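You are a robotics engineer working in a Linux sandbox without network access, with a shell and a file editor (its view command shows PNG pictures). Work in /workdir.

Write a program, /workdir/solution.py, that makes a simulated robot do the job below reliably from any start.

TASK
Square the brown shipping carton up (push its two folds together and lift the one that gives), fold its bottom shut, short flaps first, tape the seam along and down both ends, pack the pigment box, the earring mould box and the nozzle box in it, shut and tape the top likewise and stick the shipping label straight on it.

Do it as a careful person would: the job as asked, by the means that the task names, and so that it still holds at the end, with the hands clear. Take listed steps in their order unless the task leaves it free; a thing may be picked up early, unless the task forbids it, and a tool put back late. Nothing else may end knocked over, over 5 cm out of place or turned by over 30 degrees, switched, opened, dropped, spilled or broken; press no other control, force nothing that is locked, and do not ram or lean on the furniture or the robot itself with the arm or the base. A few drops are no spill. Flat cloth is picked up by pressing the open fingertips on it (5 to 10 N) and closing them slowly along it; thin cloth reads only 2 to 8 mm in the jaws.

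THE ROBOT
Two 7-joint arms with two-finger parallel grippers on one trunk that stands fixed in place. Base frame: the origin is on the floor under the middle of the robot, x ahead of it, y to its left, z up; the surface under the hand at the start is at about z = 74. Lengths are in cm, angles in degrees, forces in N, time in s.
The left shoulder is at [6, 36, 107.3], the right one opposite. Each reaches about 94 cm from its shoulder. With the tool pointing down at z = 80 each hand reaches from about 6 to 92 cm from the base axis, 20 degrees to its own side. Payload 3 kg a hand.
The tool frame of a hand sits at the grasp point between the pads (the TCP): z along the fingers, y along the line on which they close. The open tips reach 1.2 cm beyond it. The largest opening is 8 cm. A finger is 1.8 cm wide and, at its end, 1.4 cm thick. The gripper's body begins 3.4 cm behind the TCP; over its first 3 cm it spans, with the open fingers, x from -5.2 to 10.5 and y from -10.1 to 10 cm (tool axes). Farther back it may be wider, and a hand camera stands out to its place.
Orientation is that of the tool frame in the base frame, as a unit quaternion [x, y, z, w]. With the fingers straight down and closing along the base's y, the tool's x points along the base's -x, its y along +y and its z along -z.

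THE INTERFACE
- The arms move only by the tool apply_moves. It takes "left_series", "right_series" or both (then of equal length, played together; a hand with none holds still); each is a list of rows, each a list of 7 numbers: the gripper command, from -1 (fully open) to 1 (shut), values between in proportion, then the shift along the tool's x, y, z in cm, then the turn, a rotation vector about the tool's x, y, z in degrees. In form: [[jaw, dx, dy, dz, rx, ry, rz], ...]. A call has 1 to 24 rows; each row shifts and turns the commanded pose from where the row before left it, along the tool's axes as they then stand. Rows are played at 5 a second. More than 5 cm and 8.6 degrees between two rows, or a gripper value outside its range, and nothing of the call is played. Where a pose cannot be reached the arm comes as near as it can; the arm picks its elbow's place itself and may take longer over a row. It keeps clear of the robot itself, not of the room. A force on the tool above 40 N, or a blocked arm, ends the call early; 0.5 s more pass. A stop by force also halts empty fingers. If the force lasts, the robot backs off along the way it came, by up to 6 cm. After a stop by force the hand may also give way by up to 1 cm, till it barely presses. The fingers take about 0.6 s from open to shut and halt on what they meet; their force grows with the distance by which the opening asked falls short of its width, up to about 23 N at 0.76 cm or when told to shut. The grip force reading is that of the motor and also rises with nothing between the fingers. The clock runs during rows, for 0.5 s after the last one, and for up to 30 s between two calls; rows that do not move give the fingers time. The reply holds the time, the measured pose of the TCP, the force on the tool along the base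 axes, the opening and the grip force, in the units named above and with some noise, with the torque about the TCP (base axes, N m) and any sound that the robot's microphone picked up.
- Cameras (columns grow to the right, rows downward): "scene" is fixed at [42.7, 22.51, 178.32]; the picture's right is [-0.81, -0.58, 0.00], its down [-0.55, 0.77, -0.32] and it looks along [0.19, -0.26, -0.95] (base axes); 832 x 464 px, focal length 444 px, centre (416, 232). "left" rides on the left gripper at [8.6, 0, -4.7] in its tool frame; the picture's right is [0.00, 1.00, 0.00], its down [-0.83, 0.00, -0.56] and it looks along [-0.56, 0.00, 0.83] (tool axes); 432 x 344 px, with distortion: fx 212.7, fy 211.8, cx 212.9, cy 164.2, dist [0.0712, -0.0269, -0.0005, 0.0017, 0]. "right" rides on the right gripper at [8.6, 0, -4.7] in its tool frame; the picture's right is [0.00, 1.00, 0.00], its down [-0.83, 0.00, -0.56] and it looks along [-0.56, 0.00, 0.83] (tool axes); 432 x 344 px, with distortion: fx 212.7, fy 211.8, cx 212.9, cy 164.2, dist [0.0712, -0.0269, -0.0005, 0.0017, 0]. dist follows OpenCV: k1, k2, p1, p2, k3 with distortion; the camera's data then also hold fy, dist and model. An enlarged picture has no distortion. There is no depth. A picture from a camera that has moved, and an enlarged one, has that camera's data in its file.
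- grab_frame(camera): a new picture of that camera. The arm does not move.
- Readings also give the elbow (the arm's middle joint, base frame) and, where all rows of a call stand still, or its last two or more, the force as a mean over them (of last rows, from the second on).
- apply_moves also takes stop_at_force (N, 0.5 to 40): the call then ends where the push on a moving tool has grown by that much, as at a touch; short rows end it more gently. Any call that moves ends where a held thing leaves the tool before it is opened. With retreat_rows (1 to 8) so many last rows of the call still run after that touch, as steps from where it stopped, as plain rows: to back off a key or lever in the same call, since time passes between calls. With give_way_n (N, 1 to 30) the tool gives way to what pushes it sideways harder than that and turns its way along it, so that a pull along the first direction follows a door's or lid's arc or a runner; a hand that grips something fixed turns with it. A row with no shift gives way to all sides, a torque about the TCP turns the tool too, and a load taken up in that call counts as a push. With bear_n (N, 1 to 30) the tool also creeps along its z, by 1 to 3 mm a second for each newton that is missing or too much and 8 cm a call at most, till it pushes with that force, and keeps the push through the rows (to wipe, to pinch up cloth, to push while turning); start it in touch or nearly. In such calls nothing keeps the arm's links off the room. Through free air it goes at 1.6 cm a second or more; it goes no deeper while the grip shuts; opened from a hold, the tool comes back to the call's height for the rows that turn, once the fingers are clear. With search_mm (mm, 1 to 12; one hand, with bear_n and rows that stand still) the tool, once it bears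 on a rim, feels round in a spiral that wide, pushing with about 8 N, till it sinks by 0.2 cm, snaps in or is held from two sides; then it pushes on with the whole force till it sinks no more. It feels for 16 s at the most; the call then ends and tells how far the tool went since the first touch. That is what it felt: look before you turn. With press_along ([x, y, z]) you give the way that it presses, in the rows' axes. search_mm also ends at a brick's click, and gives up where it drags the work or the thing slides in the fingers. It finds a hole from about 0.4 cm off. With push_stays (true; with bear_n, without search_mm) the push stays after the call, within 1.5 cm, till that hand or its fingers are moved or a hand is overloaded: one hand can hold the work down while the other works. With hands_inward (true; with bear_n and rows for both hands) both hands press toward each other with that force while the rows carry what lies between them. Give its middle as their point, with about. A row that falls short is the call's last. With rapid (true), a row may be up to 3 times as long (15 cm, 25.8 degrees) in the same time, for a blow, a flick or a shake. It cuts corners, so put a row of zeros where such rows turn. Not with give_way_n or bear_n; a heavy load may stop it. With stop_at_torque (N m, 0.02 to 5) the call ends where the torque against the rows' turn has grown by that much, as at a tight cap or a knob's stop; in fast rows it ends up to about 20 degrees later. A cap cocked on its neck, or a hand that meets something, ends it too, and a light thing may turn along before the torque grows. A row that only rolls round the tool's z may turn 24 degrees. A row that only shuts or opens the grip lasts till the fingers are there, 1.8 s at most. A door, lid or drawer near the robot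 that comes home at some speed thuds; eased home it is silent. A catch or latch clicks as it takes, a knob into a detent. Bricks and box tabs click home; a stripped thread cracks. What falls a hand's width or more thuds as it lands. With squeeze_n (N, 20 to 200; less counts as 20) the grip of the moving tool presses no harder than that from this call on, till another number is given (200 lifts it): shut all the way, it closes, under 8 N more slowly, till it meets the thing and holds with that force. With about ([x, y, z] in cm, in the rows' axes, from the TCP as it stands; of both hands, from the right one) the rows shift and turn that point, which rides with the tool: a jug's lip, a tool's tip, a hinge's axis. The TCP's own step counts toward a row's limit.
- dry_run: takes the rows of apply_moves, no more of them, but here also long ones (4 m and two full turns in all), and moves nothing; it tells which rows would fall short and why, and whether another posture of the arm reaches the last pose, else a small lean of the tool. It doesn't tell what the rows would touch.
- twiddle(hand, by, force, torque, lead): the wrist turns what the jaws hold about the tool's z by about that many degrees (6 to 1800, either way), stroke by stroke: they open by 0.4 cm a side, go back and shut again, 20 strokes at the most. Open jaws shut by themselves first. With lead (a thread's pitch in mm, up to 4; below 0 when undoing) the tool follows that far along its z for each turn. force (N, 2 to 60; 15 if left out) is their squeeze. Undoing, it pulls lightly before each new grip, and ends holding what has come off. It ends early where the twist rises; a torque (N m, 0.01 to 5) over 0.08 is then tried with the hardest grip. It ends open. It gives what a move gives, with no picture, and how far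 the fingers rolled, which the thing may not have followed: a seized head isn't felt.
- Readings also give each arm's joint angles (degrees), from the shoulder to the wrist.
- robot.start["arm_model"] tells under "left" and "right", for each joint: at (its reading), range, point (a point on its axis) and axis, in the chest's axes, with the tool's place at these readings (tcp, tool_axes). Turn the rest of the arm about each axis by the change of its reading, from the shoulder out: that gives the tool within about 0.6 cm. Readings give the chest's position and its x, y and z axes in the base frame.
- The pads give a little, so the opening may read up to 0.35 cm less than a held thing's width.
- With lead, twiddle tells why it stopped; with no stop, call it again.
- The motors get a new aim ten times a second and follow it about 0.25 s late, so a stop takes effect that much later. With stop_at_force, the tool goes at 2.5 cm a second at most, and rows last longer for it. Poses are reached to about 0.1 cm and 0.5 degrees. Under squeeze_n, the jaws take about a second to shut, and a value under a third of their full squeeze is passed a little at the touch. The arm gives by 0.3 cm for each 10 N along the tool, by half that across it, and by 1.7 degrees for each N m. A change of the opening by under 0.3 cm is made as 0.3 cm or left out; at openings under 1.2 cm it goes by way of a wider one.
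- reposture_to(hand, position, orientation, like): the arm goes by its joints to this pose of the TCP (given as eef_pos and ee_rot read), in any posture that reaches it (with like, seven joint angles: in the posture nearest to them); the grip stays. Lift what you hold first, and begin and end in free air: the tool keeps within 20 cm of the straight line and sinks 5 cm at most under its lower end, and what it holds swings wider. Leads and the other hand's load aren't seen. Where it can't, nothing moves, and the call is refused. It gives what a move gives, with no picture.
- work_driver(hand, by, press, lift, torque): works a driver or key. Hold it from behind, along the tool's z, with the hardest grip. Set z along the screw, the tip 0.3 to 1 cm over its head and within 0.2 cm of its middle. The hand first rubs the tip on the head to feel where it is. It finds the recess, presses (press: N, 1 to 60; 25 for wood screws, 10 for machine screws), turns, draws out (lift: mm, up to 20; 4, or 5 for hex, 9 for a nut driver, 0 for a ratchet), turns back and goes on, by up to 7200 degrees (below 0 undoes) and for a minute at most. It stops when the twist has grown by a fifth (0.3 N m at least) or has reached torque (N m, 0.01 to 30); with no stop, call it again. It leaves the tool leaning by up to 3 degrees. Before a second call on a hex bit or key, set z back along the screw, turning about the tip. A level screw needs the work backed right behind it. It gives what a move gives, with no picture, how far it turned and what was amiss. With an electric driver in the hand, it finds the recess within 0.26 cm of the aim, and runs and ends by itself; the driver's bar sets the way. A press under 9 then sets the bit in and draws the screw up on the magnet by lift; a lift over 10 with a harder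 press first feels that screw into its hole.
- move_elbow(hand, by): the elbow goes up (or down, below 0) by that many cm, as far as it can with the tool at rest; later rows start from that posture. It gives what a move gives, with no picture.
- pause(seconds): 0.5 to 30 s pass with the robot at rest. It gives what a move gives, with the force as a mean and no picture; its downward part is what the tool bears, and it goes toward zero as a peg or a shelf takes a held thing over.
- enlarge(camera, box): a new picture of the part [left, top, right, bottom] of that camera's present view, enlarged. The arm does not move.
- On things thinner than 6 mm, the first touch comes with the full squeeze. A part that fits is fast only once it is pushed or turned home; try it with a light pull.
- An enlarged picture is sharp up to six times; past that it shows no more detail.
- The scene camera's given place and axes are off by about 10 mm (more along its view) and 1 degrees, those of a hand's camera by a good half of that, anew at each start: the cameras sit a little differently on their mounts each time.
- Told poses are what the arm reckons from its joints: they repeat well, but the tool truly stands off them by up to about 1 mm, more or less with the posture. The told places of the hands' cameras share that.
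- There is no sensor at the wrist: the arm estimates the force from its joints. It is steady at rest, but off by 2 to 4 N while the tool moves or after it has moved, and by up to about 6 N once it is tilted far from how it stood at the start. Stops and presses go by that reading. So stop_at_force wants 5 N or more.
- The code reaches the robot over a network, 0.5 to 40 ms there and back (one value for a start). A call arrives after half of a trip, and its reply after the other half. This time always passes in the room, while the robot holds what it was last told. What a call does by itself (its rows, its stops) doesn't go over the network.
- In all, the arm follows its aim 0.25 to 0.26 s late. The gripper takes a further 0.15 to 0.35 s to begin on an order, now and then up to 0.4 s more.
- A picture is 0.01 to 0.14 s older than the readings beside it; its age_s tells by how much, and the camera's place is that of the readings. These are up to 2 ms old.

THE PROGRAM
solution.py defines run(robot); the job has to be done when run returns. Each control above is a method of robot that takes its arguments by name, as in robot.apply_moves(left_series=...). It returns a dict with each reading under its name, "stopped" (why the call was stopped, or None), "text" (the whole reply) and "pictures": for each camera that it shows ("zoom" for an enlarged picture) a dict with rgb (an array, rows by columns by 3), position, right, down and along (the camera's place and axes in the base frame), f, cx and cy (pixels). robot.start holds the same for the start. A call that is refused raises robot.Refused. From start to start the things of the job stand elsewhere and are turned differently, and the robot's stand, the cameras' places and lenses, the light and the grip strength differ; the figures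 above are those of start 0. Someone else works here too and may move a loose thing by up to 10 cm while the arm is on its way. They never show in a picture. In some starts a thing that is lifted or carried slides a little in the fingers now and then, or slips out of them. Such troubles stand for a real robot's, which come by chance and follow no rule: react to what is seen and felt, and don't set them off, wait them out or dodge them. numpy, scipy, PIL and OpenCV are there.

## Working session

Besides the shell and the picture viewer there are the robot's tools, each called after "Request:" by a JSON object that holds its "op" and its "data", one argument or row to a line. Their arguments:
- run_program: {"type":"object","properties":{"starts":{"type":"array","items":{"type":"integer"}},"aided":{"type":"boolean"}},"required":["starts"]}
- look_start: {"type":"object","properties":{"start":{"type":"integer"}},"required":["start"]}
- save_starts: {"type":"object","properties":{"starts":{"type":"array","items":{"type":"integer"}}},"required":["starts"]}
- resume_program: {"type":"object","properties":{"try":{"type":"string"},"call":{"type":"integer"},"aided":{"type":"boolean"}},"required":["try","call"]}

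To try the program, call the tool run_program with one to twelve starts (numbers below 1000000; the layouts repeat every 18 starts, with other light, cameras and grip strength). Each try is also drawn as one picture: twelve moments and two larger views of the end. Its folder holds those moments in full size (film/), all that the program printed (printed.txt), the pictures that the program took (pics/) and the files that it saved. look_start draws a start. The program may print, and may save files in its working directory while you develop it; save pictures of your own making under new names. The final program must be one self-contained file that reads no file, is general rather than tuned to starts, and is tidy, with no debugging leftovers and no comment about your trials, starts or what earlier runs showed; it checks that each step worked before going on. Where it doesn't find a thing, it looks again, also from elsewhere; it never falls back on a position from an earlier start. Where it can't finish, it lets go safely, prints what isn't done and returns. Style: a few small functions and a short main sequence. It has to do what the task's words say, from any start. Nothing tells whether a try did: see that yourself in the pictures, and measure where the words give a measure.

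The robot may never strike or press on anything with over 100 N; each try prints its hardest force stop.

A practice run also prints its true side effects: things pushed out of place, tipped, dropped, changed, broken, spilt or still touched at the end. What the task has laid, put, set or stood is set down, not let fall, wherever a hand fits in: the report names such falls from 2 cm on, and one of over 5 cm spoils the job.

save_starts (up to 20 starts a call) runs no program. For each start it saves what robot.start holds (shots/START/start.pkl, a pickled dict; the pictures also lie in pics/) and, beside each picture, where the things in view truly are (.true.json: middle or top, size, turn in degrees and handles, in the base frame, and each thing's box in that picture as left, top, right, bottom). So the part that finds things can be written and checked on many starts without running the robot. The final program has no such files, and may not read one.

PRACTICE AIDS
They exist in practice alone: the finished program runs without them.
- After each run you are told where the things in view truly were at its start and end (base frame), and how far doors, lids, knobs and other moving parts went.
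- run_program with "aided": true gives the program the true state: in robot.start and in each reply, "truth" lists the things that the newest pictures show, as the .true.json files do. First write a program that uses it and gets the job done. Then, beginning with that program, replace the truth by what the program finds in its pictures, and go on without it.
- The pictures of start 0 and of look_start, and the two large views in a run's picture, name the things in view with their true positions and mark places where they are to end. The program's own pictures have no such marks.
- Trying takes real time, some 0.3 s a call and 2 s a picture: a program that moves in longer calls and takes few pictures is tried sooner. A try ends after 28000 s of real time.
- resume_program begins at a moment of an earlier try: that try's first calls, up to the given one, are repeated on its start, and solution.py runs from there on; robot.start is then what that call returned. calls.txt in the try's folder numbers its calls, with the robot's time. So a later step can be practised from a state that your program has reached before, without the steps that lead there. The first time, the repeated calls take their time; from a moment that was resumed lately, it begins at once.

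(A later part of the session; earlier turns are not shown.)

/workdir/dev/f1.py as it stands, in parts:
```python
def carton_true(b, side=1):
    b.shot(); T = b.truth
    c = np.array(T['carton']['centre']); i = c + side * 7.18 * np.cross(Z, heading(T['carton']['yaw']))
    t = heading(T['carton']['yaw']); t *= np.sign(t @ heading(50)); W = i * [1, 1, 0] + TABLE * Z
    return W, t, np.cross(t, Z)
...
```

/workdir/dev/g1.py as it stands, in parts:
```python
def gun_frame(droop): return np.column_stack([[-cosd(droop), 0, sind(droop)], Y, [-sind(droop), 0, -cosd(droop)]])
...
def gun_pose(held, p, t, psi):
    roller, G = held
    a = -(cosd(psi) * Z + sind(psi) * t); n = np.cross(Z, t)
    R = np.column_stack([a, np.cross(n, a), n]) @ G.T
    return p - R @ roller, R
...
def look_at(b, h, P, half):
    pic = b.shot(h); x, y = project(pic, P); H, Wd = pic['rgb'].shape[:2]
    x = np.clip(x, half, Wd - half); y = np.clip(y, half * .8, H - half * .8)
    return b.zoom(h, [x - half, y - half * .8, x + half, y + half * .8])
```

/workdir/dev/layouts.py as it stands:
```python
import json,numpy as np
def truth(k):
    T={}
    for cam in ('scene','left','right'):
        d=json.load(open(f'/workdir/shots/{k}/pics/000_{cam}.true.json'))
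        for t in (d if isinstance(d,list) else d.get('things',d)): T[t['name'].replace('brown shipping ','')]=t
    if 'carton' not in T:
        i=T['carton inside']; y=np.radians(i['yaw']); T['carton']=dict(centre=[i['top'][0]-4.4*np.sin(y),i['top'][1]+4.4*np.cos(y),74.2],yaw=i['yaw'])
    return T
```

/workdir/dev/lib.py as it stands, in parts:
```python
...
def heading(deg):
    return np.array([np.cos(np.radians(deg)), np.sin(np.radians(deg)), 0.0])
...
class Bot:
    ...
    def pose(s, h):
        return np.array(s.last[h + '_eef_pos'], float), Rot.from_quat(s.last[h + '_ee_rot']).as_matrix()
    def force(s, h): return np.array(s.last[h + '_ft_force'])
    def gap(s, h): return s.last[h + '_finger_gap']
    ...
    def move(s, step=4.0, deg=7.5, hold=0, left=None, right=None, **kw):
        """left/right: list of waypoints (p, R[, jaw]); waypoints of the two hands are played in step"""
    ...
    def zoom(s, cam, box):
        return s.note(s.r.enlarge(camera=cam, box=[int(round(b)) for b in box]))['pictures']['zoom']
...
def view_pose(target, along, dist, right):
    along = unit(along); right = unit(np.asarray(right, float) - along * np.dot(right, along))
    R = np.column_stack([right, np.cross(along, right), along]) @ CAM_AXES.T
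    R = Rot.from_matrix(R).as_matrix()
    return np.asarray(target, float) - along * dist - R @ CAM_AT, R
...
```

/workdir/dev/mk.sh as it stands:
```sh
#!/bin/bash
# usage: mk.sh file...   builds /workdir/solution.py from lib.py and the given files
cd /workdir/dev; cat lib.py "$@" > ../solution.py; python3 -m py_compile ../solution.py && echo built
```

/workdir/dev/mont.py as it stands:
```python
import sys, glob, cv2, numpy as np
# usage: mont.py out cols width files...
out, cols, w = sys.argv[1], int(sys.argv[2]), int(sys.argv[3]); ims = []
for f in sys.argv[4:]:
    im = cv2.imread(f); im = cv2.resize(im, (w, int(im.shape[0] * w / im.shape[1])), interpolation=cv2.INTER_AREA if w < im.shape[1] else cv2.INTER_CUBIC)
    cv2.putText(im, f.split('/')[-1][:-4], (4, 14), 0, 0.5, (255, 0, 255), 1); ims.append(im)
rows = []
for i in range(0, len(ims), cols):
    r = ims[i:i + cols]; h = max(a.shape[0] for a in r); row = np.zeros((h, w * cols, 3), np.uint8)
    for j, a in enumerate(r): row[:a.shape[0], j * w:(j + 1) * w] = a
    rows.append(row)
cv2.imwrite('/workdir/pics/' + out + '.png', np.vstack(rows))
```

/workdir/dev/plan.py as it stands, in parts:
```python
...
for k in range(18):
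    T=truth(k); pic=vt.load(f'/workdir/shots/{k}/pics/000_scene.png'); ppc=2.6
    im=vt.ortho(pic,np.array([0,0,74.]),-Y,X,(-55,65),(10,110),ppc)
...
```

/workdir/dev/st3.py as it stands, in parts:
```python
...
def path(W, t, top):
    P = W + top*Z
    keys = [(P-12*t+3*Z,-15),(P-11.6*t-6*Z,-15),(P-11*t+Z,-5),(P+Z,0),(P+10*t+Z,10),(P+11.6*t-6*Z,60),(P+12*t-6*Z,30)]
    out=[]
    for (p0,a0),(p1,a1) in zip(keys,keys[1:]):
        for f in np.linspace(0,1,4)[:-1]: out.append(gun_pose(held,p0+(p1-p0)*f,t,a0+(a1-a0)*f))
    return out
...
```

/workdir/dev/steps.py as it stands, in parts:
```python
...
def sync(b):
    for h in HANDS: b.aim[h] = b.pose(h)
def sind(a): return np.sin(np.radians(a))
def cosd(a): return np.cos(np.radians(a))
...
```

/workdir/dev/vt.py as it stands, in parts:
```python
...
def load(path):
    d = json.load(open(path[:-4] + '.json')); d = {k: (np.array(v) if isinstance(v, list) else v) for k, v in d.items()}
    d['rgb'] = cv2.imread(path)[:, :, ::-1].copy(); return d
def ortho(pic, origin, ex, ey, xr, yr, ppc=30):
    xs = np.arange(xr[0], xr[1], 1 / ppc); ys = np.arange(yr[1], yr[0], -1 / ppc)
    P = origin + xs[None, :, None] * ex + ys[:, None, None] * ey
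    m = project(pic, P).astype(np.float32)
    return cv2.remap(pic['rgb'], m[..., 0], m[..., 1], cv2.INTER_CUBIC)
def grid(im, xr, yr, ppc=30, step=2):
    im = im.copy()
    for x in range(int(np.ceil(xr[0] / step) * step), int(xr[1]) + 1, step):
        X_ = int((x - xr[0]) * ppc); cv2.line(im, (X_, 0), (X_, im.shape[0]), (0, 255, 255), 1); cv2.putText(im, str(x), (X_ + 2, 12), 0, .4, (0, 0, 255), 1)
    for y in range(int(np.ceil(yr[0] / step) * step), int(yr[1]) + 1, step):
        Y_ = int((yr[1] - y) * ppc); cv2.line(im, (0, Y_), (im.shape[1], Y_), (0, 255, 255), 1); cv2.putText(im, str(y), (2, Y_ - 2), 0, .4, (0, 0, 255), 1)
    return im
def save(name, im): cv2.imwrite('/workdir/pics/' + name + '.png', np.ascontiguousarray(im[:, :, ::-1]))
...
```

Request:
{"op": "resume_program", "data": {
  "try": "057_start0",
  "call": 321,
  "aided": true
}}

```text
start 0: the program ran to its end; ended at 648 s after 21 calls; force stops 0; side effects: po gun is still touched; earring mould box was let fall 3 cm into its place; picture: runs/061_start0/film.png
truly, at the start (base frame, cm): brown shipping carton middle [59.3, -1.7, 74.2], turned -77.0 degrees; pigment box middle [82.2, -18.5, 75.7], turned 136.0 degrees; brown shipping carton inside top [55.0, -2.7, 81.3], turned -77.0 degrees; earring mould box middle [79.6, -34.5, 75.5], turned -104.0 degrees; nozzle box middle [77.2, 0.9, 75.4], turned -175.0 degrees; shipping label middle [67.2, 40.7, 81.5], turned -118.0 degrees; brown shipping carton back bottom flap middle [54.0, -17.3, 75.1], turned to 0.0 degrees (shut 90.0, open 0.0); brown shipping carton back wall middle [62.4, -15.4, 75.1], turned to 178.0 degrees (shut 90.0, open 0.0); brown shipping carton back top flap middle [70.8, -13.5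, 75.1], turned to 0.0 degrees (shut 90.0, open 0.0); red tape gun middle [63.8, 21.2, 76.9], turned 4.0 degrees; brown shipping carton front bottom flap middle [50.9, -3.6, 74.2], turned to 0.0 degrees (shut 90.0, open 0.0); brown shipping carton left bottom flap middle [50.6, -0.6, 74.8], turned to 0.0 degrees (shut 90.0, open 0.0); brown shipping carton left wall middle [58.7, 1.2, 74.8], turned to 2.0 degrees (shut 90.0, open 0.0); brown shipping carton left top flap middle [66.7, 3.0, 74.8], turned to 0.0 degrees (shut 90.0, open 0.0); brown shipping carton front top flap middle [67.8, 0.2, 74.2], turned to 0.0 degrees (shut 90.0, open 0.0); label feeder middle [70.3, 39.0, 77.7], turned -118.0 degrees
truly, at the end (base frame, cm): brown shipping carton middle [59.8, -3.5, 79.2], turned 13.0 degrees; pigment box middle [86.8, -20.3, 75.7], turned 133.0 degrees; earring mould box middle [64.7, -8.9, 76.3], turned -165.0 degrees; shipping label middle [67.2, 40.7, 81.5], turned -118.0 degrees; red tape gun middle [57.8, -26.5, 119.2], turned 14.0 degrees; brown shipping carton left top flap middle [55.0, -12.0, 83.9], turned to 90.0 degrees (shut 90.0, open 0.0); brown shipping carton left wall middle [51.5, -12.8, 79.2], turned to 89.3 degrees (shut 90.0, open 0.0); brown shipping carton front top flap middle [60.5, -7.0, 84.3], turned to 90.3 degrees (shut 90.0, open 0.0); brown shipping carton left bottom flap middle [55.0, -12.0, 74.5], turned to 89.7 degrees (shut 90.0, open 0.0); brown shipping carton back top flap middle [62.3, -14.0, 84.3], turned to 90.3 degrees (shut 90.0, open 0.0); brown shipping carton back wall middle [63.1, -17.5, 79.2], turned to 90.7 degrees (shut 90.0, open 0.0); brown shipping carton right top flap middle [67.9, -9.1, 83.9], turned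 to 90.0 degrees (shut 90.0, open 0.0)
truly, parts that move: brown shipping carton back bottom flap turns from 90 (shut) to 0 (open) degrees: 0 at the start, 0 to 0 on the way, 0 at the end; brown shipping carton back wall turns from 90 (shut) to 0 (open) degrees: 178 at the start, 90.7 to 178 on the way, 90.7 at the end; brown shipping carton back top flap turns from 90 (shut) to 0 (open) degrees: 0 at the start, 0 to 90.3 on the way, 90.3 at the end; brown shipping carton front bottom flap turns from 90 (shut) to 0 (open) degrees: 0 at the start, 0 to 90 on the way, 90 at the end; brown shipping carton left bottom flap turns from 90 (shut) to 0 (open) degrees: 0 at the start, 0 to 89.7 on the way, 89.7 at the end; brown shipping carton left wall turns from 90 (shut) to 0 (open) degrees: 2 at the start, 2 to 89.3 on the way, 89.3 at the end; brown shipping carton left top flap turns from 90 (shut) to 0 (open) degrees: 0 at the start, 0 to 90 on the way, 90 at the end; brown shipping carton front top flap turns from 90 (shut) to 0 (open) degrees: 0 at the start, 0 to 90.3 on the way, 90.3 at the end
start roller [11.7   0.19] F [-0.64  1.6 ] gap 2.2
in roller [11.35 -0.16] F [ 0.21 -0.3 ] gap 2.23
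(-0.6, 72) roller [11.34 -0.83] F [ 2.93 -0.9 ] gap 2.23
  >> heard: rip
(-1.2, 72) roller [11.33 -1.46] F [3.66 1.3 ] gap 2.23
  >> heard: rip
(-1.8, 72) roller [11.31 -2.07] F [4.13 1.1 ] gap 2.23
(-2.4, 69) roller [11.32 -2.63] F [ 1.49 -1.  ] gap 2.23
(-3, 66) roller [11.29 -3.16] F [ 1.3 -0.2] gap 2.23
(-3.6, 63) roller [11.33 -3.74] F [ 0.45 -1.1 ] gap 2.23
  >> heard: rip
(-4.2, 60) roller [11.32 -4.37] F [ 2.68 -1.1 ] gap 2.23
(-4.8, 57) roller [11.29 -4.97] F [ 2.24 -0.4 ] gap 2.23
  >> heard: snap, rip
(-5.4, 54) roller [11.29 -5.56] F [ 2.83 -1.2 ] gap 2.23
50 roller [11.24 -5.43] F [ 0.43 -1.7 ] gap 2.23
46 roller [11.24 -5.44] F [ 2.08 -0.8 ] gap 2.23
42 roller [11.25 -5.38] F [-0.41 -1.3 ] gap 2.23
  >> heard: snap
38 roller [11.41 -5.51] F [3.4 0.7] gap 2.23
```

```bash
cd /workdir; ls runs/061_start0/pics | tail; python3 dev/mont.py lab 2 700 $(ls runs/061_start0/pics/*zoom.png | tail -1) $(ls runs/061_start0/pics/*left.png | tail -1)
```

```text
390_scene.json
390_scene.png
410_left.json
410_left.png
411_zoom.json
411_zoom.png
```

View /workdir/pics/lab.png

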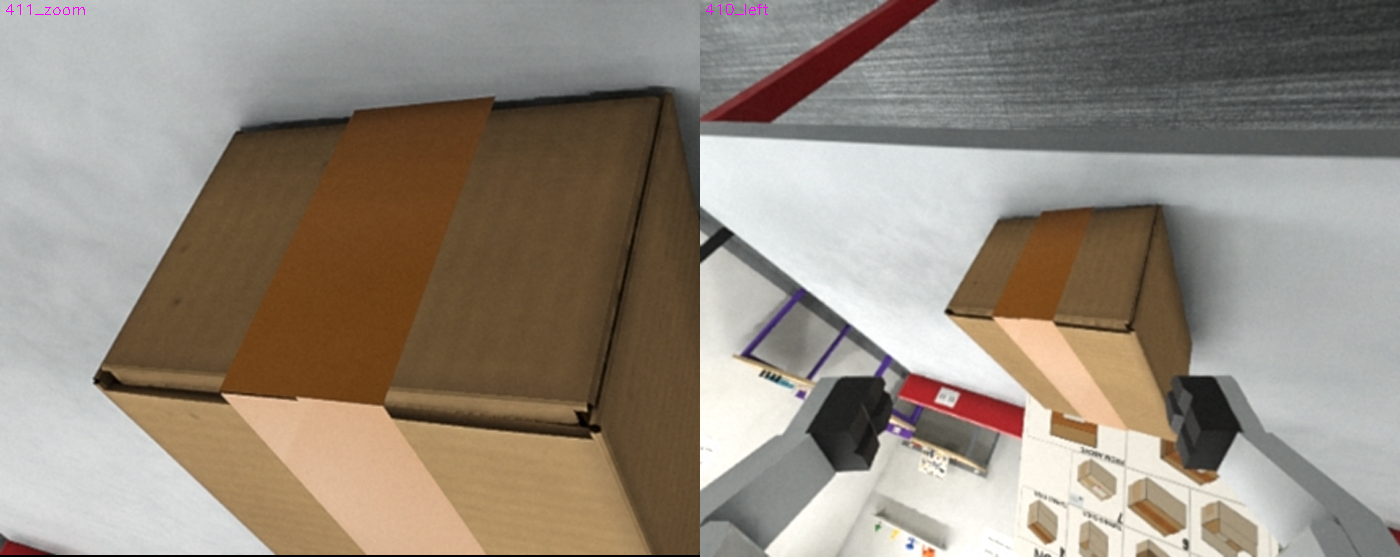

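```bash
cd /workdir/dev; cat > /tmp/a.py <<'E'
import sys; sys.path.insert(0,'/workdir/dev')
from vt import *
p=load('/workdir/runs/061_start0/pics/411_zoom.png')
t=heading(193); s=np.cross(t,Z); W=np.array([59.8,-3.5,74])-7.18*np.cross(Z,heading(13))
im=ortho(p,W+10.4*t,-s,Z,(-6,6),(-1,12),50).astype(float)
m=np.median(im[200:500,250:350].reshape(-1,3),0)
e=np.clip((im-m)*10+128,0,255).astype(np.uint8)
save('lab',np.hstack([grid(im.astype(np.uint8),(-6,6),(-1,12),50,2),e]))
E
python3 /tmp/a.py
```

```text
(no output)
```

View /workdir/pics/lab.png

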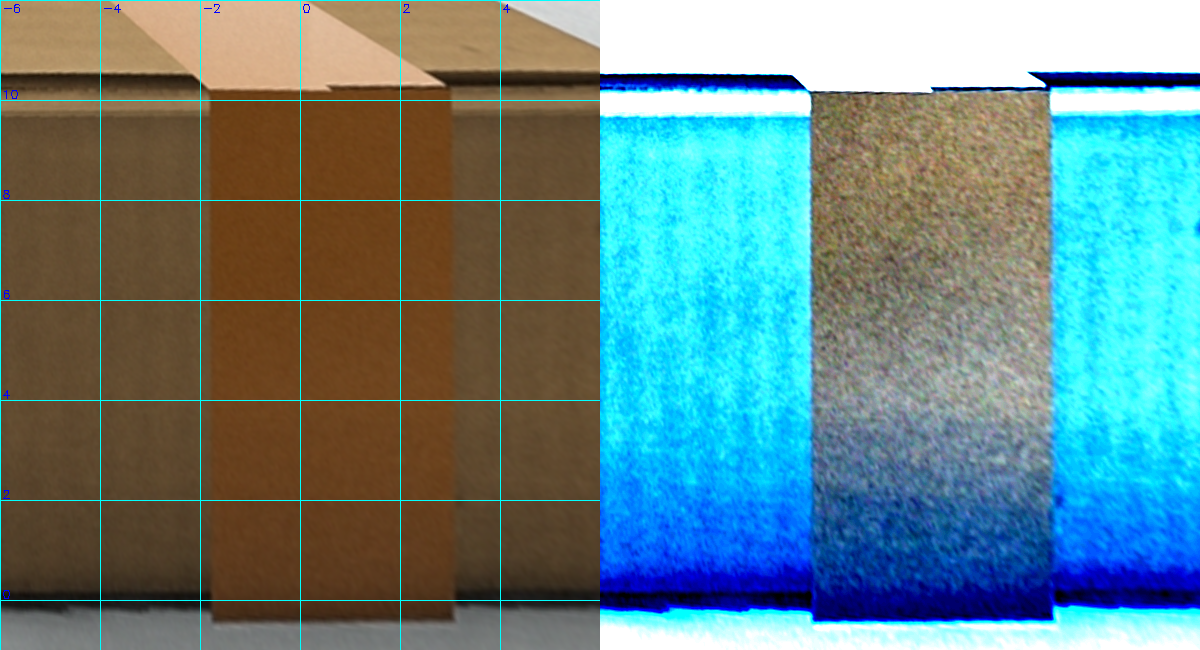

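```bash
cd /workdir; head -8 runs/059*/printed.txt; head -30 runs/058*/printed.txt; sed -n 125,162p runs/046*/calls.txt | cut -c1-150; head -24 runs/046*/printed.txt | cut -c1-200
```

```text
start roller [11.7   0.19] F [-0.64  1.6 ] gap 2.2 gun off [-0.06 -0.12] carton -0.0 90
in roller [11.39 -0.56] F [2.27 1.  ] gap 2.21 gun off [-0.03 -0.16] carton -0.0 90
  >> heard: rip
-1 roller [11.38 -0.81] F [11.76 12.4 ] gap 2.2 gun off [-0.11 -0.07] carton -0.2 90
-1.5 roller [11.29 -0.95] F [18.6 19.6] gap 2.2 gun off [-0.09 -0.09] carton -0.3 90
-2 roller [11.25 -1.34] F [19.98 21.9 ] gap 2.23 gun off [0.1  0.13] carton -0.3 90
-2.5 roller [11.26 -1.84] F [19.67 21.9 ] gap 2.27 gun off [0.3  0.35] carton -0.4 90
-3 roller [11.21 -2.3 ] F [19.48 19.4 ] gap 2.3 gun off [0.65 0.62] carton -0.4 90
start roller t,s,z [11.7   0.29  0.19] F [-0.64  0.98  1.6 ] gap 2.2
out roller t,s,z [12.19 -0.07 -0.07] F [-0.07  0.29  0.2 ] gap 2.2
down roller t,s,z [12.22 -0.04 -6.96] F [ 0.31 -0.03  1.5 ] gap 2.2
11.8 roller t,s,z [11.82 -0.03 -6.99] F [ 1.21  0.08 -0.9 ] gap 2.2
11.4 roller t,s,z [11.63 -0.04 -7.12] F [ 4.43 -0.52  0.5 ] gap 2.2
  >> heard: snap, rip
11.0 roller t,s,z [11.34 -0.06 -7.2 ] F [ 5.66 -0.95  0.  ] gap 2.21
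50 roller t,s,z [11.19 -0.02 -7.08] F [ 3.16  0.11 -1.6 ] gap 2.23
46 roller t,s,z [11.14 -0.12 -7.05] F [ 2.93 -1.58 -2.  ] gap 2.23
42 roller t,s,z [11.36  0.04 -7.02] F [11.35 -0.25  3.4 ] gap 2.25
38 roller t,s,z [11.48  0.15 -6.96] F [13.17  1.19  7.5 ] gap 2.3
  >> heard: snap
up roller t,s,z [ 4.9  -0.02 20.01] F [-0.9   1.23 -1.7 ] gap 2.21
 BTF=90 BW=91 FBF=90 FTF=90 LBF=90 LTF=90 LW=89 RTF=90 | c ([59.7, -3.5, 79.2], 13.0, 90) | in None
125 237.4 s apply_moves
126 237.4 s grab_frame
127 237.4 s grab_frame
128 237.4 s enlarge
129 237.4 s grab_frame
130 237.5 s grab_frame
131 239.8 s apply_moves
132 239.8 s grab_frame
133 244.3 s apply_moves
134 246.4 s apply_moves
135 248.4 s apply_moves
136 251.1 s apply_moves
137 254.2 s apply_moves
138 254.2 s grab_frame
139 254.2 s grab_frame
140 254.2 s enlarge
141 259.6 s apply_moves
142 261.1 s apply_moves
143 262.8 s apply_moves
144 264.9 s apply_moves
145 264.9 s grab_frame
146 265.0 s grab_frame
147 265.0 s enlarge
148 266.9 s apply_moves
149 268.8 s apply_moves
150 270.8 s apply_moves
151 272.7 s apply_moves
152 274.6 s apply_moves
153 276.7 s apply_moves
154 279.2 s apply_moves
155 280.9 s apply_moves
156 281.0 s grab_frame
157 281.0 s grab_frame
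158 281.0 s enlarge
159 281.0 s grab_frame
160 281.0 s grab_frame
  >> taken
  >> heard: rip
left off BBF=90 BTF=-0 BW=91 FBF=90 LBF=90 LW=89 RBF=90 RTF=0 RW=89 | c ([59.3, -2.8, 86.1], -165.0, 90) | in ([61.2, -9.7, 90.6], -165.0)
off roller t,s,z [-6.61  0.03  1.01] F [-3.46  2.08 10.8 ] FL [ 0.4 -0.6 -1.7]
side t 246.4 | l p [59.77 -4.13 92.68] err [0.02 0.07 0.33] 0.6deg F [-0.8  0.  19.6] gap 5.2
 BBF=90 BW=91 FBF=90 FTF=1 LBF=90 LW=89 RBF=90 RTF=0 RW=89 | c ([59.4, -2.9, 86.1], -165.0, 90) | in ([61.2, -9.8, 90.6], -165.0)
  >> heard: rip
-3 roller t,s,z [-3.07  0.02  0.98] F [-3.87  0.52 18.3 ] FL [-0.5 -0.1 19.2]
  >> heard: rip
3 roller t,s,z [2.9  0.04 0.97] F [-4.78  1.62 17.7 ] FL [-0.4 -0.4 19.4]
  >> heard: rip, rip
9.5 roller t,s,z [9.52 0.03 0.73] F [-3.03  0.12  8.8 ] FL [-0.6 -0.1 19.8]
 BBF=90 BTF=1 BW=91 FBF=90 LBF=90 LW=89 RBF=90 RTF=0 RW=89 | c ([59.4, -2.9, 86.1], -165.0, 90) | in ([61.2, -9.8, 90.6], -165.0)
rim roller t,s,z [11.61 -0.07 -0.49] F [-1.94  1.45  1.3 ] FL [-0.8  0.4 19.7]
  >> heard: rip
-2 roller t,s,z [11.49 -0.15 -2.24] F [ 1.01  0.48 -0.1 ] FL [-0.8  0.5 19.6]
-5 roller t,s,z [11.43 -0.15 -5.26] F [-0.42  0.41 -0.7 ] FL [-0.8  0.8 19.8]
 BBF=90 BTF=1 BW=91 FBF=90 LBF=90 LW=89 RBF=90 RTF=0 RW=89 | c ([59.4, -2.9, 86.1], -165.0, 90) | in ([61.3, -9.8, 90.6], -165.0)
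48 roller t,s,z [11.42 -0.06 -5.21] F [ 2.82  1.07 -1.2 ] FL [-0.7  0.4 19.7]
  >> heard: snap
42 roller t,s,z [11.42 -0.1  -5.22] F [ 3.18  0.13 -0.1 ] FL [-0.4  0.4 19.6]
36 roller t,s,z [11.66 -0.05 -5.21] F [ 1.02  0.07 -0.9 ] FL [-0.6  0.4 19.8]
30 roller t,s,z [11.86 -0.14 -5.23] F [ 1.98  0.32 -1.6 ] FL [-0.5  0.4 19.6]
24 roller t,s,z [12.16 -0.02 -4.99] F [6.7  0.86 2.7 ] FL [-0.1  0.6 19.4]
```

```bash
cd /workdir/dev; cat > e24.py <<'E'
def run(robot):
    b = Bot(robot); T = b.truth; b.jaw['left'] = -.3; b.jaw['right'] = 1
    W, t, s = carton_true(b, 1); t, s = -t, -s; top = W + 17.45 * Z
    held = (np.array([-17.42, -3.28, 5.5]), gun_frame(17.6))
    def G(dt, dz, psi): return gun_pose(held, top + dt * t + dz * Z, t, psi)
    def log(tag):
        p, Q = b.pose('right'); w = p + Q @ held[0] - top; F = b.force('right')
        print(tag, 'roller', np.array([w @ t, w[2]]), 'F', np.array([F @ t, F[2]]), 'gap', b.gap('right'), 'FL %.1f' % (b.force('left') @ t))
    log('start'); b.move(right=G(9.7, .8, 70), step=.5, deg=4, hold=3); log('tilted')
    for d, z in ((10.3, .6), (10.8, .1), (11.0, -.6), (11, -1.2), (11, -2), (11, -3), (11, -4), (11, -5), (11, -6)):
        b.move(right=G(d, z, 70), step=.3, hold=3); log((d, z))
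        if b.force('right')[2] > 14: break
    for psi in (66, 62, 58, 54, 50, 46, 42, 38, 34):
        r = b.move(right=G(11.0, z, psi), deg=1.5, hold=3); log(psi)
        if 'snap' in r['text']: break
    b.move(right=[G(13.5, z, psi), G(16, 3, 30), G(5, 16, 15)], step=1.5, hold=3); sync(b)
    b.move(left=[(b.aim['left'][0] + 10 * Z + 10 * s, None)], right=(b.aim['right'][0] - 15 * Y, None))
    P = top + 10.4 * t - 4 * Z
    b.move(left=(*view_pose(P, -t * cosd(40) - Z * sind(40) - .6 * s, 25, np.cross(-Z, t)), -1), hold=2); look_at(b, 'left', P, 80)
E
./mk.sh steps.py f1.py g1.py c1.py e24.py
```

```text
built
```

Request:
{"op": "resume_program", "data": {
  "try": "046_start0",
  "call": 137,
  "aided": true
}}

```text
start 0: the program ran to its end; ended at 304 s after 27 calls; force stops 0; side effects: po gun is still touched; picture: runs/062_start0/film.png
truly, at the start (base frame, cm): brown shipping carton middle [59.3, -1.7, 74.2], turned -77.0 degrees; pigment box middle [82.2, -18.5, 75.7], turned 136.0 degrees; brown shipping carton inside top [55.0, -2.7, 81.3], turned -77.0 degrees; earring mould box middle [79.6, -34.5, 75.5], turned -104.0 degrees; nozzle box middle [77.2, 0.9, 75.4], turned -175.0 degrees; shipping label middle [67.2, 40.7, 81.5], turned -118.0 degrees; brown shipping carton back bottom flap middle [54.0, -17.3, 75.1], turned to 0.0 degrees (shut 90.0, open 0.0); brown shipping carton back wall middle [62.4, -15.4, 75.1], turned to 178.0 degrees (shut 90.0, open 0.0); brown shipping carton back top flap middle [70.8, -13.5, 75.1], turned to 0.0 degrees (shut 90.0, open 0.0); red tape gun middle [63.8, 21.2, 76.9], turned 4.0 degrees; brown shipping carton front bottom flap middle [50.9, -3.6, 74.2], turned to 0.0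 degrees (shut 90.0, open 0.0); brown shipping carton left bottom flap middle [50.6, -0.6, 74.8], turned to 0.0 degrees (shut 90.0, open 0.0); brown shipping carton left wall middle [58.7, 1.2, 74.8], turned to 2.0 degrees (shut 90.0, open 0.0); brown shipping carton left top flap middle [66.7, 3.0, 74.8], turned to 0.0 degrees (shut 90.0, open 0.0); brown shipping carton front top flap middle [67.8, 0.2, 74.2], turned to 0.0 degrees (shut 90.0, open 0.0); label feeder middle [70.3, 39.0, 77.7], turned -118.0 degrees
truly, at the end (base frame, cm): brown shipping carton middle [59.1, -1.9, 86.1], turned -165.0 degrees; pigment box middle [82.2, -18.5, 75.7], turned 136.0 degrees; brown shipping carton inside top [61.0, -8.8, 90.6], turned -165.0 degrees; earring mould box middle [79.6, -34.5, 75.5], turned -104.0 degrees; nozzle box middle [77.2, 0.9, 75.4], turned -175.0 degrees; shipping label middle [67.2, 40.7, 81.5], turned -118.0 degrees; red tape gun middle [57.8, -25.8, 121.8], turned 0.0 degrees; brown shipping carton right bottom flap middle [54.6, -10.6, 90.8], turned to 90.0 degrees (shut 90.0, open 0.0); brown shipping carton right wall middle [51.1, -11.5, 86.1], turned to 89.3 degrees (shut 90.0, open 0.0); brown shipping carton front bottom flap middle [60.1, -5.3, 91.2], turned to 90.3 degrees (shut 90.0, open 0.0); brown shipping carton back bottom flap middle [61.8, -12.3, 91.2], turned to 90.3 degrees (shut 90.0, open 0.0); brown shipping carton right top flap middle [51.1, -11.5, 77.9], turned to 0.0 degrees (shut 90.0, open 0.0); brown shipping carton back wall middle [62.8, -15.7, 86.1], turned to 90.7 degrees (shut 90.0, open 0.0); brown shipping carton left bottom flap middle [67.3, -7.0, 90.8], turned to 90.0 degrees (shut 90.0, open 0.0); brown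 shipping carton front top flap middle [59.1, -2.0, 77.5], turned to 1.7 degrees (shut 90.0, open 0.0); brown shipping carton left top flap middle [70.8, -6.1, 77.9], turned to -0.0 degrees (shut 90.0, open 0.0)
truly, parts that move: brown shipping carton back bottom flap turns from 90 (shut) to 0 (open) degrees: 0 at the start, 0 to 90.4 on the way, 90.3 at the end; brown shipping carton back wall turns from 90 (shut) to 0 (open) degrees: 178 at the start, 45 to 178 on the way, 90.7 at the end; brown shipping carton back top flap turns from 90 (shut) to 0 (open) degrees: 0 at the start, -0.1 to 4.6 on the way, 0.4 at the end; brown shipping carton front bottom flap turns from 90 (shut) to 0 (open) degrees: 0 at the start, 0 to 90.3 on the way, 90.3 at the end; brown shipping carton left bottom flap turns from 90 (shut) to 0 (open) degrees: 0 at the start, 0 to 135 on the way, 90 at the end; brown shipping carton left wall turns from 90 (shut) to 0 (open) degrees: 2 at the start, 2 to 135 on the way, 89.3 at the end; brown shipping carton left top flap turns from 90 (shut) to 0 (open) degrees: 0 at the start, 0 to 0 on the way, -0 at the end; brown shipping carton front top flap turns from 90 (shut) to 0 (open) degrees: 0 at the start, -0.4 to 4.8 on the way, 1.7 at the end
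  >> heard: rip, rip
start roller [9.48 0.89] F [-3.03  8.8 ] gap 2.27 FL 0.6
  >> heard: rip, rip
tilted roller [9.96 0.55] F [-1.34  4.1 ] gap 2.25 FL 0.6
(10.3, 0.6) roller [10.53  0.47] F [0.08 4.7 ] gap 2.25 FL 0.3
(10.8, 0.1) roller [11.16 -0.09] F [4.35 6.8 ] gap 2.25 FL 0.1
(11.0, -0.6) roller [11.36 -0.53] F [ 8.75 10.7 ] gap 2.3 FL -0.3
(11, -1.2) roller [11.44 -1.1 ] F [10.32 11.4 ] gap 2.38 FL -2.2
(11, -2) roller [11.51 -1.96] F [13.72 11.5 ] gap 2.48 FL -5.0
(11, -3) roller [11.1  -2.69] F [4.44 9.  ] gap 2.66 FL -4.4
(11, -4) roller [11.02 -3.68] F [0.24 9.4 ] gap 2.81 FL -4.0
(11, -5) roller [11.   -4.56] F [-0.47 10.1 ] gap 2.95 FL -4.1
(11, -6) roller [10.89 -5.46] F [0.27 9.8 ] gap 3.1 FL -4.0
66 roller [10.95 -5.63] F [1.5 7. ] gap 3.17 FL -4.1
  >> heard: rip
62 roller [10.89 -5.66] F [1.63 7.8 ] gap 3.19 FL -4.0
58 roller [10.82 -5.6 ] F [0.23 7.5 ] gap 3.22 FL -4.0
54 roller [10.77 -5.54] F [1.29 8.5 ] gap 3.28 FL -4.2
  >> heard: rip
50 roller [10.66 -5.56] F [0.13 9.6 ] gap 3.33 FL -4.1
46 roller [10.56 -5.51] F [-0.93  9.8 ] gap 3.38 FL -3.9
42 roller [10.43 -5.44] F [ 1.6 11.6] gap 3.44 FL -4.1
38 roller [10.13 -5.17] F [ 2.21 15.7 ] gap 3.46 FL -4.1
34 roller [ 9.86 -5.08] F [ 1.62 17.9 ] gap 3.55 FL -4.1
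  >> heard: snap
```

```bash
cd /workdir/dev; python3 - <<'E'
s=open('e24.py').read()
s=s.replace("((10.3, .6), (10.8, .1), (11.0, -.6), (11, -1.2), (11, -2), (11, -3), (11, -4), (11, -5), (11, -6))","((10.5, .9), (11.5, .6), (11.9, -.3), (11.9, -1.8), (11.4, -1.8), (11, -1.8), (11, -3), (11, -4), (11, -5), (11, -6))")
open('e24.py','w').write(s)
E
./mk.sh steps.py f1.py g1.py c1.py e24.py
```

```text
built
```

Request:
{"op": "resume_program", "data": {
  "try": "046_start0",
  "call": 137,
  "aided": true
}}

```text
start 0: the program ran to its end; ended at 303 s after 26 calls; force stops 0; side effects: po gun is still touched; picture: runs/063_start0/film.png
truly, at the start (base frame, cm): brown shipping carton middle [59.3, -1.7, 74.2], turned -77.0 degrees; pigment box middle [82.2, -18.5, 75.7], turned 136.0 degrees; brown shipping carton inside top [55.0, -2.7, 81.3], turned -77.0 degrees; earring mould box middle [79.6, -34.5, 75.5], turned -104.0 degrees; nozzle box middle [77.2, 0.9, 75.4], turned -175.0 degrees; shipping label middle [67.2, 40.7, 81.5], turned -118.0 degrees; brown shipping carton back bottom flap middle [54.0, -17.3, 75.1], turned to 0.0 degrees (shut 90.0, open 0.0); brown shipping carton back wall middle [62.4, -15.4, 75.1], turned to 178.0 degrees (shut 90.0, open 0.0); brown shipping carton back top flap middle [70.8, -13.5, 75.1], turned to 0.0 degrees (shut 90.0, open 0.0); red tape gun middle [63.8, 21.2, 76.9], turned 4.0 degrees; brown shipping carton front bottom flap middle [50.9, -3.6, 74.2], turned to 0.0 degrees (shut 90.0, open 0.0); brown shipping carton left bottom flap middle [50.6, -0.6, 74.8], turned to 0.0 degrees (shut 90.0, open 0.0); brown shipping carton left wall middle [58.7, 1.2, 74.8], turned to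 2.0 degrees (shut 90.0, open 0.0); brown shipping carton left top flap middle [66.7, 3.0, 74.8], turned to 0.0 degrees (shut 90.0, open 0.0); brown shipping carton front top flap middle [67.8, 0.2, 74.2], turned to 0.0 degrees (shut 90.0, open 0.0); label feeder middle [70.3, 39.0, 77.7], turned -118.0 degrees
truly, at the end (base frame, cm): brown shipping carton middle [59.1, -2.1, 86.1], turned -165.0 degrees; pigment box middle [82.2, -18.5, 75.7], turned 136.0 degrees; brown shipping carton inside top [61.0, -9.0, 90.6], turned -165.0 degrees; earring mould box middle [79.6, -34.5, 75.5], turned -104.0 degrees; nozzle box middle [77.2, 0.9, 75.4], turned -175.0 degrees; shipping label middle [67.2, 40.7, 81.5], turned -118.0 degrees; red tape gun middle [57.7, -25.7, 122.0], turned 13.0 degrees; brown shipping carton right bottom flap middle [54.6, -10.8, 90.8], turned to 90.0 degrees (shut 90.0, open 0.0); brown shipping carton right wall middle [51.1, -11.7, 86.1], turned to 89.3 degrees (shut 90.0, open 0.0); brown shipping carton front bottom flap middle [60.1, -5.5, 91.2], turned to 90.3 degrees (shut 90.0, open 0.0); brown shipping carton back bottom flap middle [61.8, -12.5, 91.2], turned to 90.2 degrees (shut 90.0, open 0.0); brown shipping carton right top flap middle [51.1, -11.7, 77.9], turned to 0.0 degrees (shut 90.0, open 0.0); brown shipping carton back wall middle [62.7, -16.0, 86.1], turned to 90.7 degrees (shut 90.0, open 0.0); brown shipping carton left bottom flap middle [67.3, -7.3, 90.8], turned to 90.0 degrees (shut 90.0, open 0.0); brown shipping carton front top flap middle [59.2, -2.2, 77.5], turned to 1.6 degrees (shut 90.0, open 0.0); brown shipping carton left top flap middle [70.8, -6.4, 77.9], turned to -0.0 degrees (shut 90.0, open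 0.0)
truly, parts that move: brown shipping carton back bottom flap turns from 90 (shut) to 0 (open) degrees: 0 at the start, 0 to 90.3 on the way, 90.2 at the end; brown shipping carton back wall turns from 90 (shut) to 0 (open) degrees: 178 at the start, 90.7 to 178 on the way, 90.7 at the end; brown shipping carton back top flap turns from 90 (shut) to 0 (open) degrees: 0 at the start, 0 to 0 on the way, 0 at the end; brown shipping carton front bottom flap turns from 90 (shut) to 0 (open) degrees: 0 at the start, 0 to 90.3 on the way, 90.3 at the end; brown shipping carton left bottom flap turns from 90 (shut) to 0 (open) degrees: 0 at the start, 0 to 90 on the way, 90 at the end; brown shipping carton left wall turns from 90 (shut) to 0 (open) degrees: 2 at the start, 2 to 89.3 on the way, 89.3 at the end; brown shipping carton left top flap turns from 90 (shut) to 0 (open) degrees: 0 at the start, 0 to 0 on the way, -0 at the end; brown shipping carton front top flap turns from 90 (shut) to 0 (open) degrees: 0 at the start, 0 to 1.6 on the way, 1.6 at the end
  >> heard: rip, rip
start roller [9.48 0.89] F [-3.03  8.8 ] gap 2.27 FL 0.6
  >> heard: rip, rip
tilted roller [9.96 0.55] F [-1.34  4.1 ] gap 2.25 FL 0.6
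(10.5, 0.9) roller [10.88  0.5 ] F [1.15 3.2 ] gap 2.2 FL 0.3
(11.5, 0.6) roller [11.92  0.05] F [-2.22 -1.  ] gap 2.2 FL 0.5
(11.9, -0.3) roller [12.26 -0.68] F [-0.43  0.8 ] gap 2.2 FL 0.6
(11.9, -1.8) roller [12.25 -2.16] F [-0.45  0.8 ] gap 2.2 FL 0.5
(11.4, -1.8) roller [11.72 -2.18] F [-0.06  0.2 ] gap 2.2 FL 0.5
  >> heard: rip
(11, -1.8) roller [11.55 -2.28] F [4.62 0.4 ] gap 2.2 FL 0.1
(11, -3) roller [11.47 -3.5 ] F [3.33 1.6 ] gap 2.21 FL -0.1
  >> heard: rip
(11, -4) roller [11.44 -4.43] F [2.85 1.8 ] gap 2.21 FL -0.1
(11, -5) roller [11.47 -5.43] F [4.1 2.2] gap 2.21 FL -0.1
(11, -6) roller [11.44 -6.35] F [2.79 2.6 ] gap 2.21 FL -0.3
66 roller [11.48 -6.42] F [ 0.97 -0.2 ] gap 2.21 FL -0.2
62 roller [11.42 -6.4 ] F [ 2.99 -2.2 ] gap 2.21 FL -0.3
58 roller [11.47 -6.34] F [ 2.43 -1.5 ] gap 2.21 FL -0.1
54 roller [11.46 -6.37] F [ 2.36 -1.9 ] gap 2.21 FL -0.4
50 roller [11.45 -6.35] F [ 2.68 -0.7 ] gap 2.21 FL -0.2
46 roller [11.43 -6.38] F [3.49 0.3 ] gap 2.21 FL -0.2
  >> heard: snap
42 roller [11.43 -6.36] F [3.22 0.1 ] gap 2.21 FL -0.4
```

```bash
cd /workdir; cat > dev/wall.py <<'E'
import sys,glob; sys.path.insert(0,'/workdir/dev')
from vt import *
d=sorted(glob.glob('/workdir/runs/*'))[-1]
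p=load(sorted(glob.glob(d+'/pics/*zoom.png'))[-1])
x,y,yaw,H=map(float,sys.argv[1:5])
t=heading(yaw); s=np.cross(t,Z); W=np.array([x,y,74])
im=ortho(p,W+10.4*t+H*Z,-s,Z,(-8,8),(-11,2),30)
save('lab',grid(im,(-8,8),(-11,2),30,2))
E
python3 dev/wall.py 61.2 -9.8 195 17.45
```

```text
(no output)
```

View /workdir/pics/lab.png

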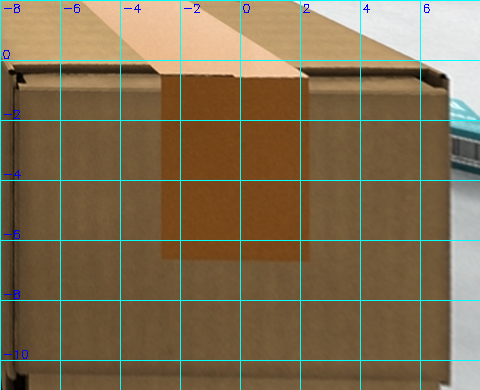

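```bash
cd /workdir
python3 dev/mont.py lab 4 480 $(for k in 0 1 2 3 4 5 6 7 8 9 10 11 12 13 14 15; do echo shots/$k/pics/000_scene.png; done); python3 -c "
import cv2,scipy;print(cv2.__version__,scipy.__version__)"; nproc; cat runs/063*/pics/*zoom.json | tail -1 | head -c 900; python3 - <<'E'
import sys; sys.path.insert(0,'/workdir/dev')
from layouts import *
for k in range(18):
    T=truth(k); print(k,[ (T[n]['now']) if n in T else None for n in ('carton left wall','carton back wall')],[T[n]['size'] for n in ('carton','pigment box','earring mould box','nozzle box','shipping label') if n in T])
E
```

```text
4.12.0 1.16.1
2
{"position": [32.18, -4.29, 100.49], "right": [0.1588, 0.9321, -0.3257], "down": [0.6268, 0.1597, 0.7626], "along": [0.7628, -0.3253, -0.5588], "f": 571.1, "cx": 226.5, "cy": 156.1, "age_s": 0.051}0 [2.0, 178.0] [[20.0, 10.1, 0.4], [9.0, 4.5, 3.5], [8.5, 4.8, 3.0], [7.0, 4.0, 2.8], [6.0, 9.5, 0.0]]Traceback (most recent call last):
  File "<stdin>", line 4, in <module>
KeyError: 'size'
```

View /workdir/pics/lab.png

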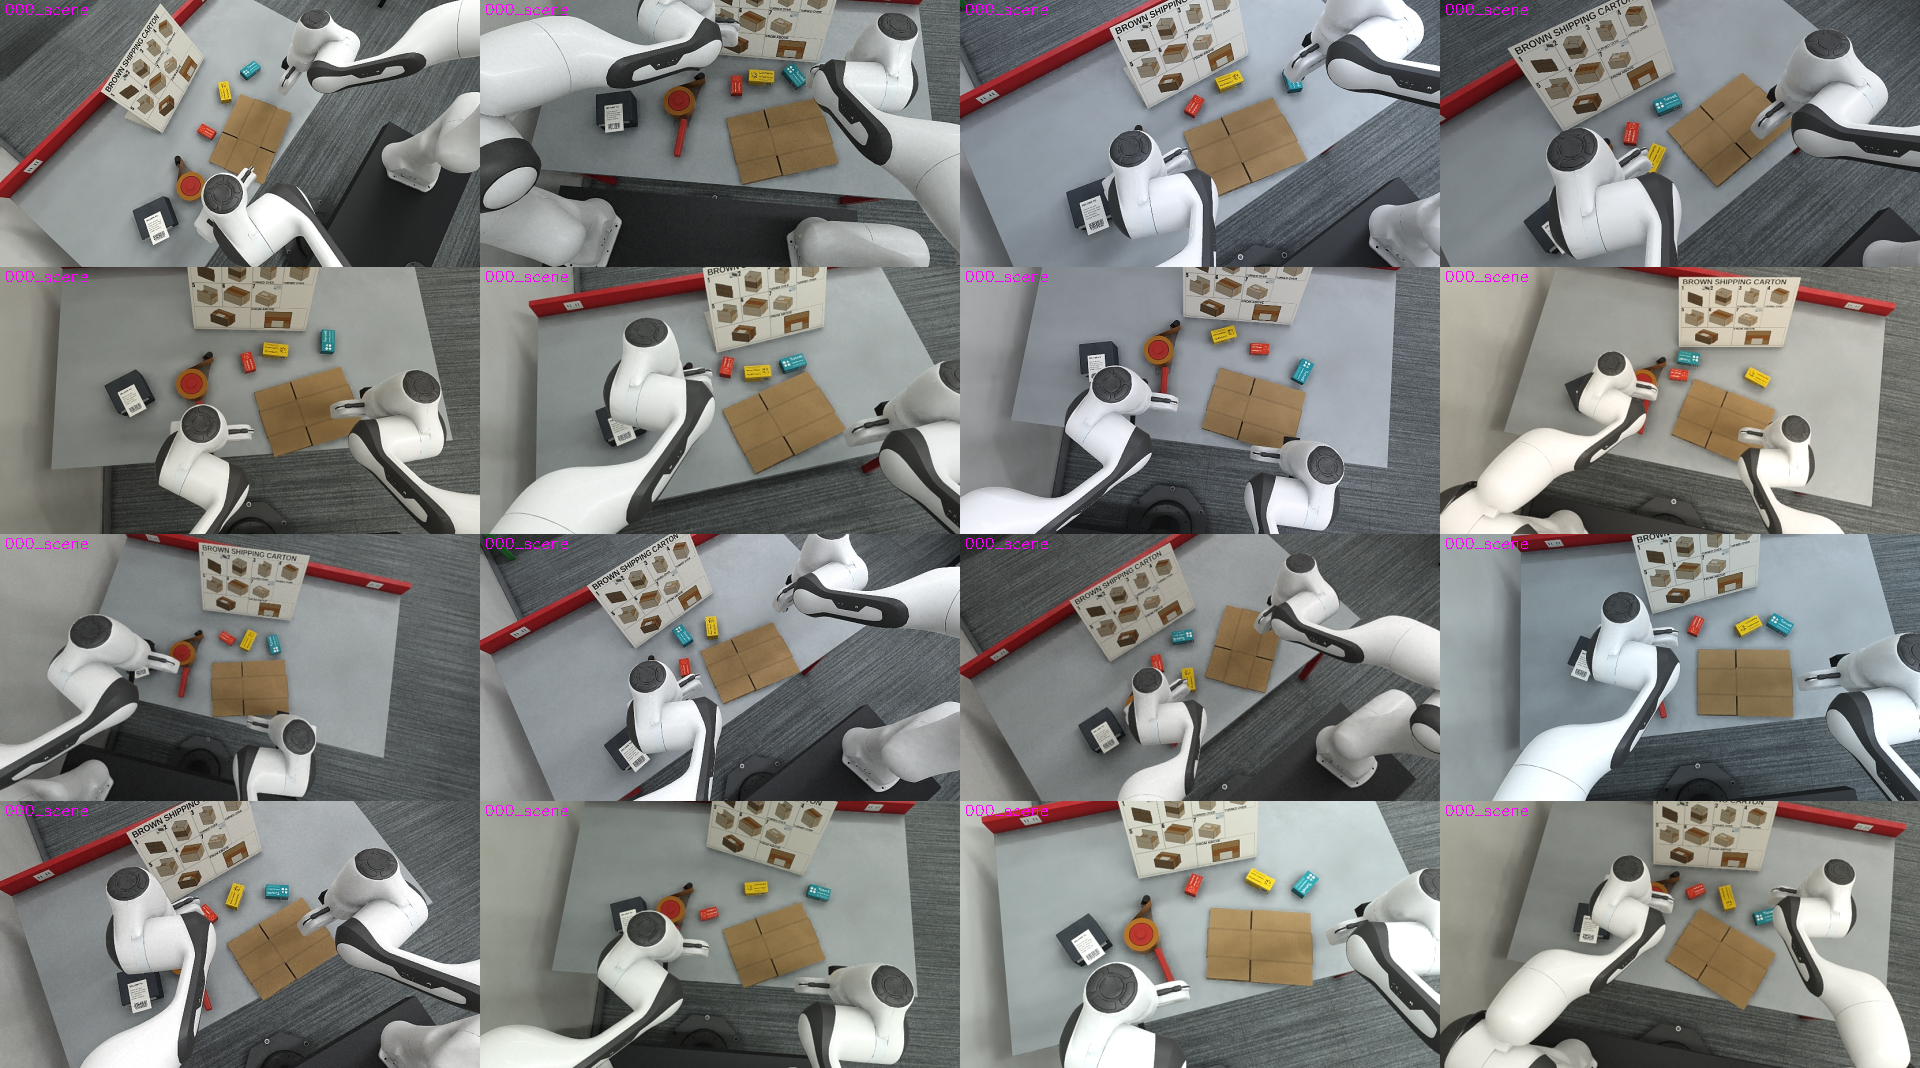

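```bash
cd /workdir; cat > /tmp/a.py <<'E'
import sys; sys.path.insert(0,'/workdir/dev')
from layouts import *
from vt import *
ims=[]
for k in range(18):
    T=truth(k); print(k,[ (T[n]['now']) if n in T else None for n in ('carton left wall','carton back wall')],[T[n].get('size') for n in ('carton','pigment box','earring mould box','nozzle box') if n in T], T.get('shipping label',{}).get('centre'),T.get('shipping label',{}).get('yaw'))
    p=load(f'/workdir/shots/{k}/pics/000_scene.png')
    im=ortho(p,np.array([0,0,74.]),-Y,X,(-70,70),(15,120),2.6)
    for x in range(20,120,20): cv2.line(im,(0,int((120-x)*2.6)),(364,int((120-x)*2.6)),(0,255,0),1); cv2.putText(im,str(x),(0,int((120-x)*2.6)),0,.35,(255,255,0))
    for y in range(-60,70,20): cv2.line(im,(int((70-y)*2.6),0),(int((70-y)*2.6),300),(0,255,0),1)
    cv2.putText(im,str(k),(330,20),0,.6,(255,0,255),2); ims.append(im)
ims+= [ims[0]*0]*2
save('lab',np.vstack([np.hstack(ims[i:i+5]) for i in range(0,20,5)]))
E
python3 /tmp/a.py
```

```text
0 [2.0, 178.0] [[20.0, 10.1, 0.4], [9.0, 4.5, 3.5], [8.5, 4.8, 3.0], [7.0, 4.0, 2.8]] [67.2, 40.7, 81.5] -118.0
1 [2.0, 178.0] [None, [9.0, 4.5, 3.5], [8.5, 4.8, 3.0], [7.0, 4.0, 2.8]] [39.1, 32.7, 81.5] -78.0
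2 [2.0, 178.0] [[20.0, 10.1, 0.4], [9.0, 4.5, 3.5], [8.5, 4.8, 3.0], [7.0, 4.0, 2.8]] [57.3, 35.4, 81.5] -102.0
3 [2.0, 178.0] [[20.0, 10.1, 0.4], [9.0, 4.5, 3.5], [8.5, 4.8, 3.0], [7.0, 4.0, 2.8]] [67.3, 27.6, 81.5] -86.0
4 [2.0, 178.0] [[20.0, 10.1, 0.4], [9.0, 4.5, 3.5], [8.5, 4.8, 3.0], [7.0, 4.0, 2.8]] [66.6, 38.1, 81.5] -64.0
5 [2.0, 178.0] [[20.0, 10.1, 0.4], [9.0, 4.5, 3.5], [8.5, 4.8, 3.0], [7.0, 4.0, 2.8]] [68.2, 28.4, 81.5] -77.0
6 [2.0, 178.0] [[20.0, 10.1, 0.4], [9.0, 4.5, 3.5], [8.5, 4.8, 3.0], [7.0, 4.0, 2.8]] [73.4, 26.5, 81.5] -77.0
7 [2.0, 178.0] [[20.0, 10.1, 0.4], [9.0, 4.5, 3.5], [8.5, 4.8, 3.0], [7.0, 4.0, 2.8]] [53.4, 37.3, 81.5] -53.0
8 [2.0, 178.0] [[20.0, 10.1, 0.4], [9.0, 4.5, 3.5], [8.5, 4.8, 3.0], [7.0, 4.0, 2.8]] [55.2, 27.7, 81.5] -58.0
9 [2.0, 178.0] [[20.0, 10.1, 0.4], [9.0, 4.5, 3.5], [8.5, 4.8, 3.0], [7.0, 4.0, 2.8]] [49.6, 31.8, 81.5] -83.0
10 [2.0, 178.0] [[20.0, 10.1, 0.4], [9.0, 4.5, 3.5], [8.5, 4.8, 3.0], [7.0, 4.0, 2.8]] [58.4, 27.6, 81.5] -94.0
11 [2.0, 178.0] [[20.0, 10.1, 0.4], [9.0, 4.5, 3.5], [8.5, 4.8, 3.0], [7.0, 4.0, 2.8]] [67.0, 37.0, 81.5] -117.0
12 [2.0, 178.0] [[20.0, 10.1, 0.4], [9.0, 4.5, 3.5], [8.5, 4.8, 3.0], [7.0, 4.0, 2.8]] [59.2, 32.5, 81.5] -102.0
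13 [2.0, 178.0] [[20.0, 10.1, 0.4], [9.0, 4.5, 3.5], [8.5, 4.8, 3.0], [7.0, 4.0, 2.8]] [60.4, 27.5, 81.5] -71.0
14 [2.0, 178.0] [[20.0, 10.1, 0.4], [9.0, 4.5, 3.5], [8.5, 4.8, 3.0], [7.0, 4.0, 2.8]] [71.4, 24.3, 81.5] -67.0
15 [2.0, 178.0] [[20.0, 10.1, 0.4], [9.0, 4.5, 3.5], [8.5, 4.8, 3.0], [7.0, 4.0, 2.8]] [51.4, 38.6, 81.5] -87.0
16 [2.0, 178.0] [[20.0, 10.1, 0.4], [9.0, 4.5, 3.5], [8.5, 4.8, 3.0], [7.0, 4.0, 2.8]] [69.6, 27.0, 81.5] -52.0
17 [2.0, 178.0] [[20.0, 10.1, 0.4], [9.0, 4.5, 3.5], [8.5, 4.8, 3.0], [7.0, 4.0, 2.8]] [48.6, 42.5, 81.5] -94.0
```

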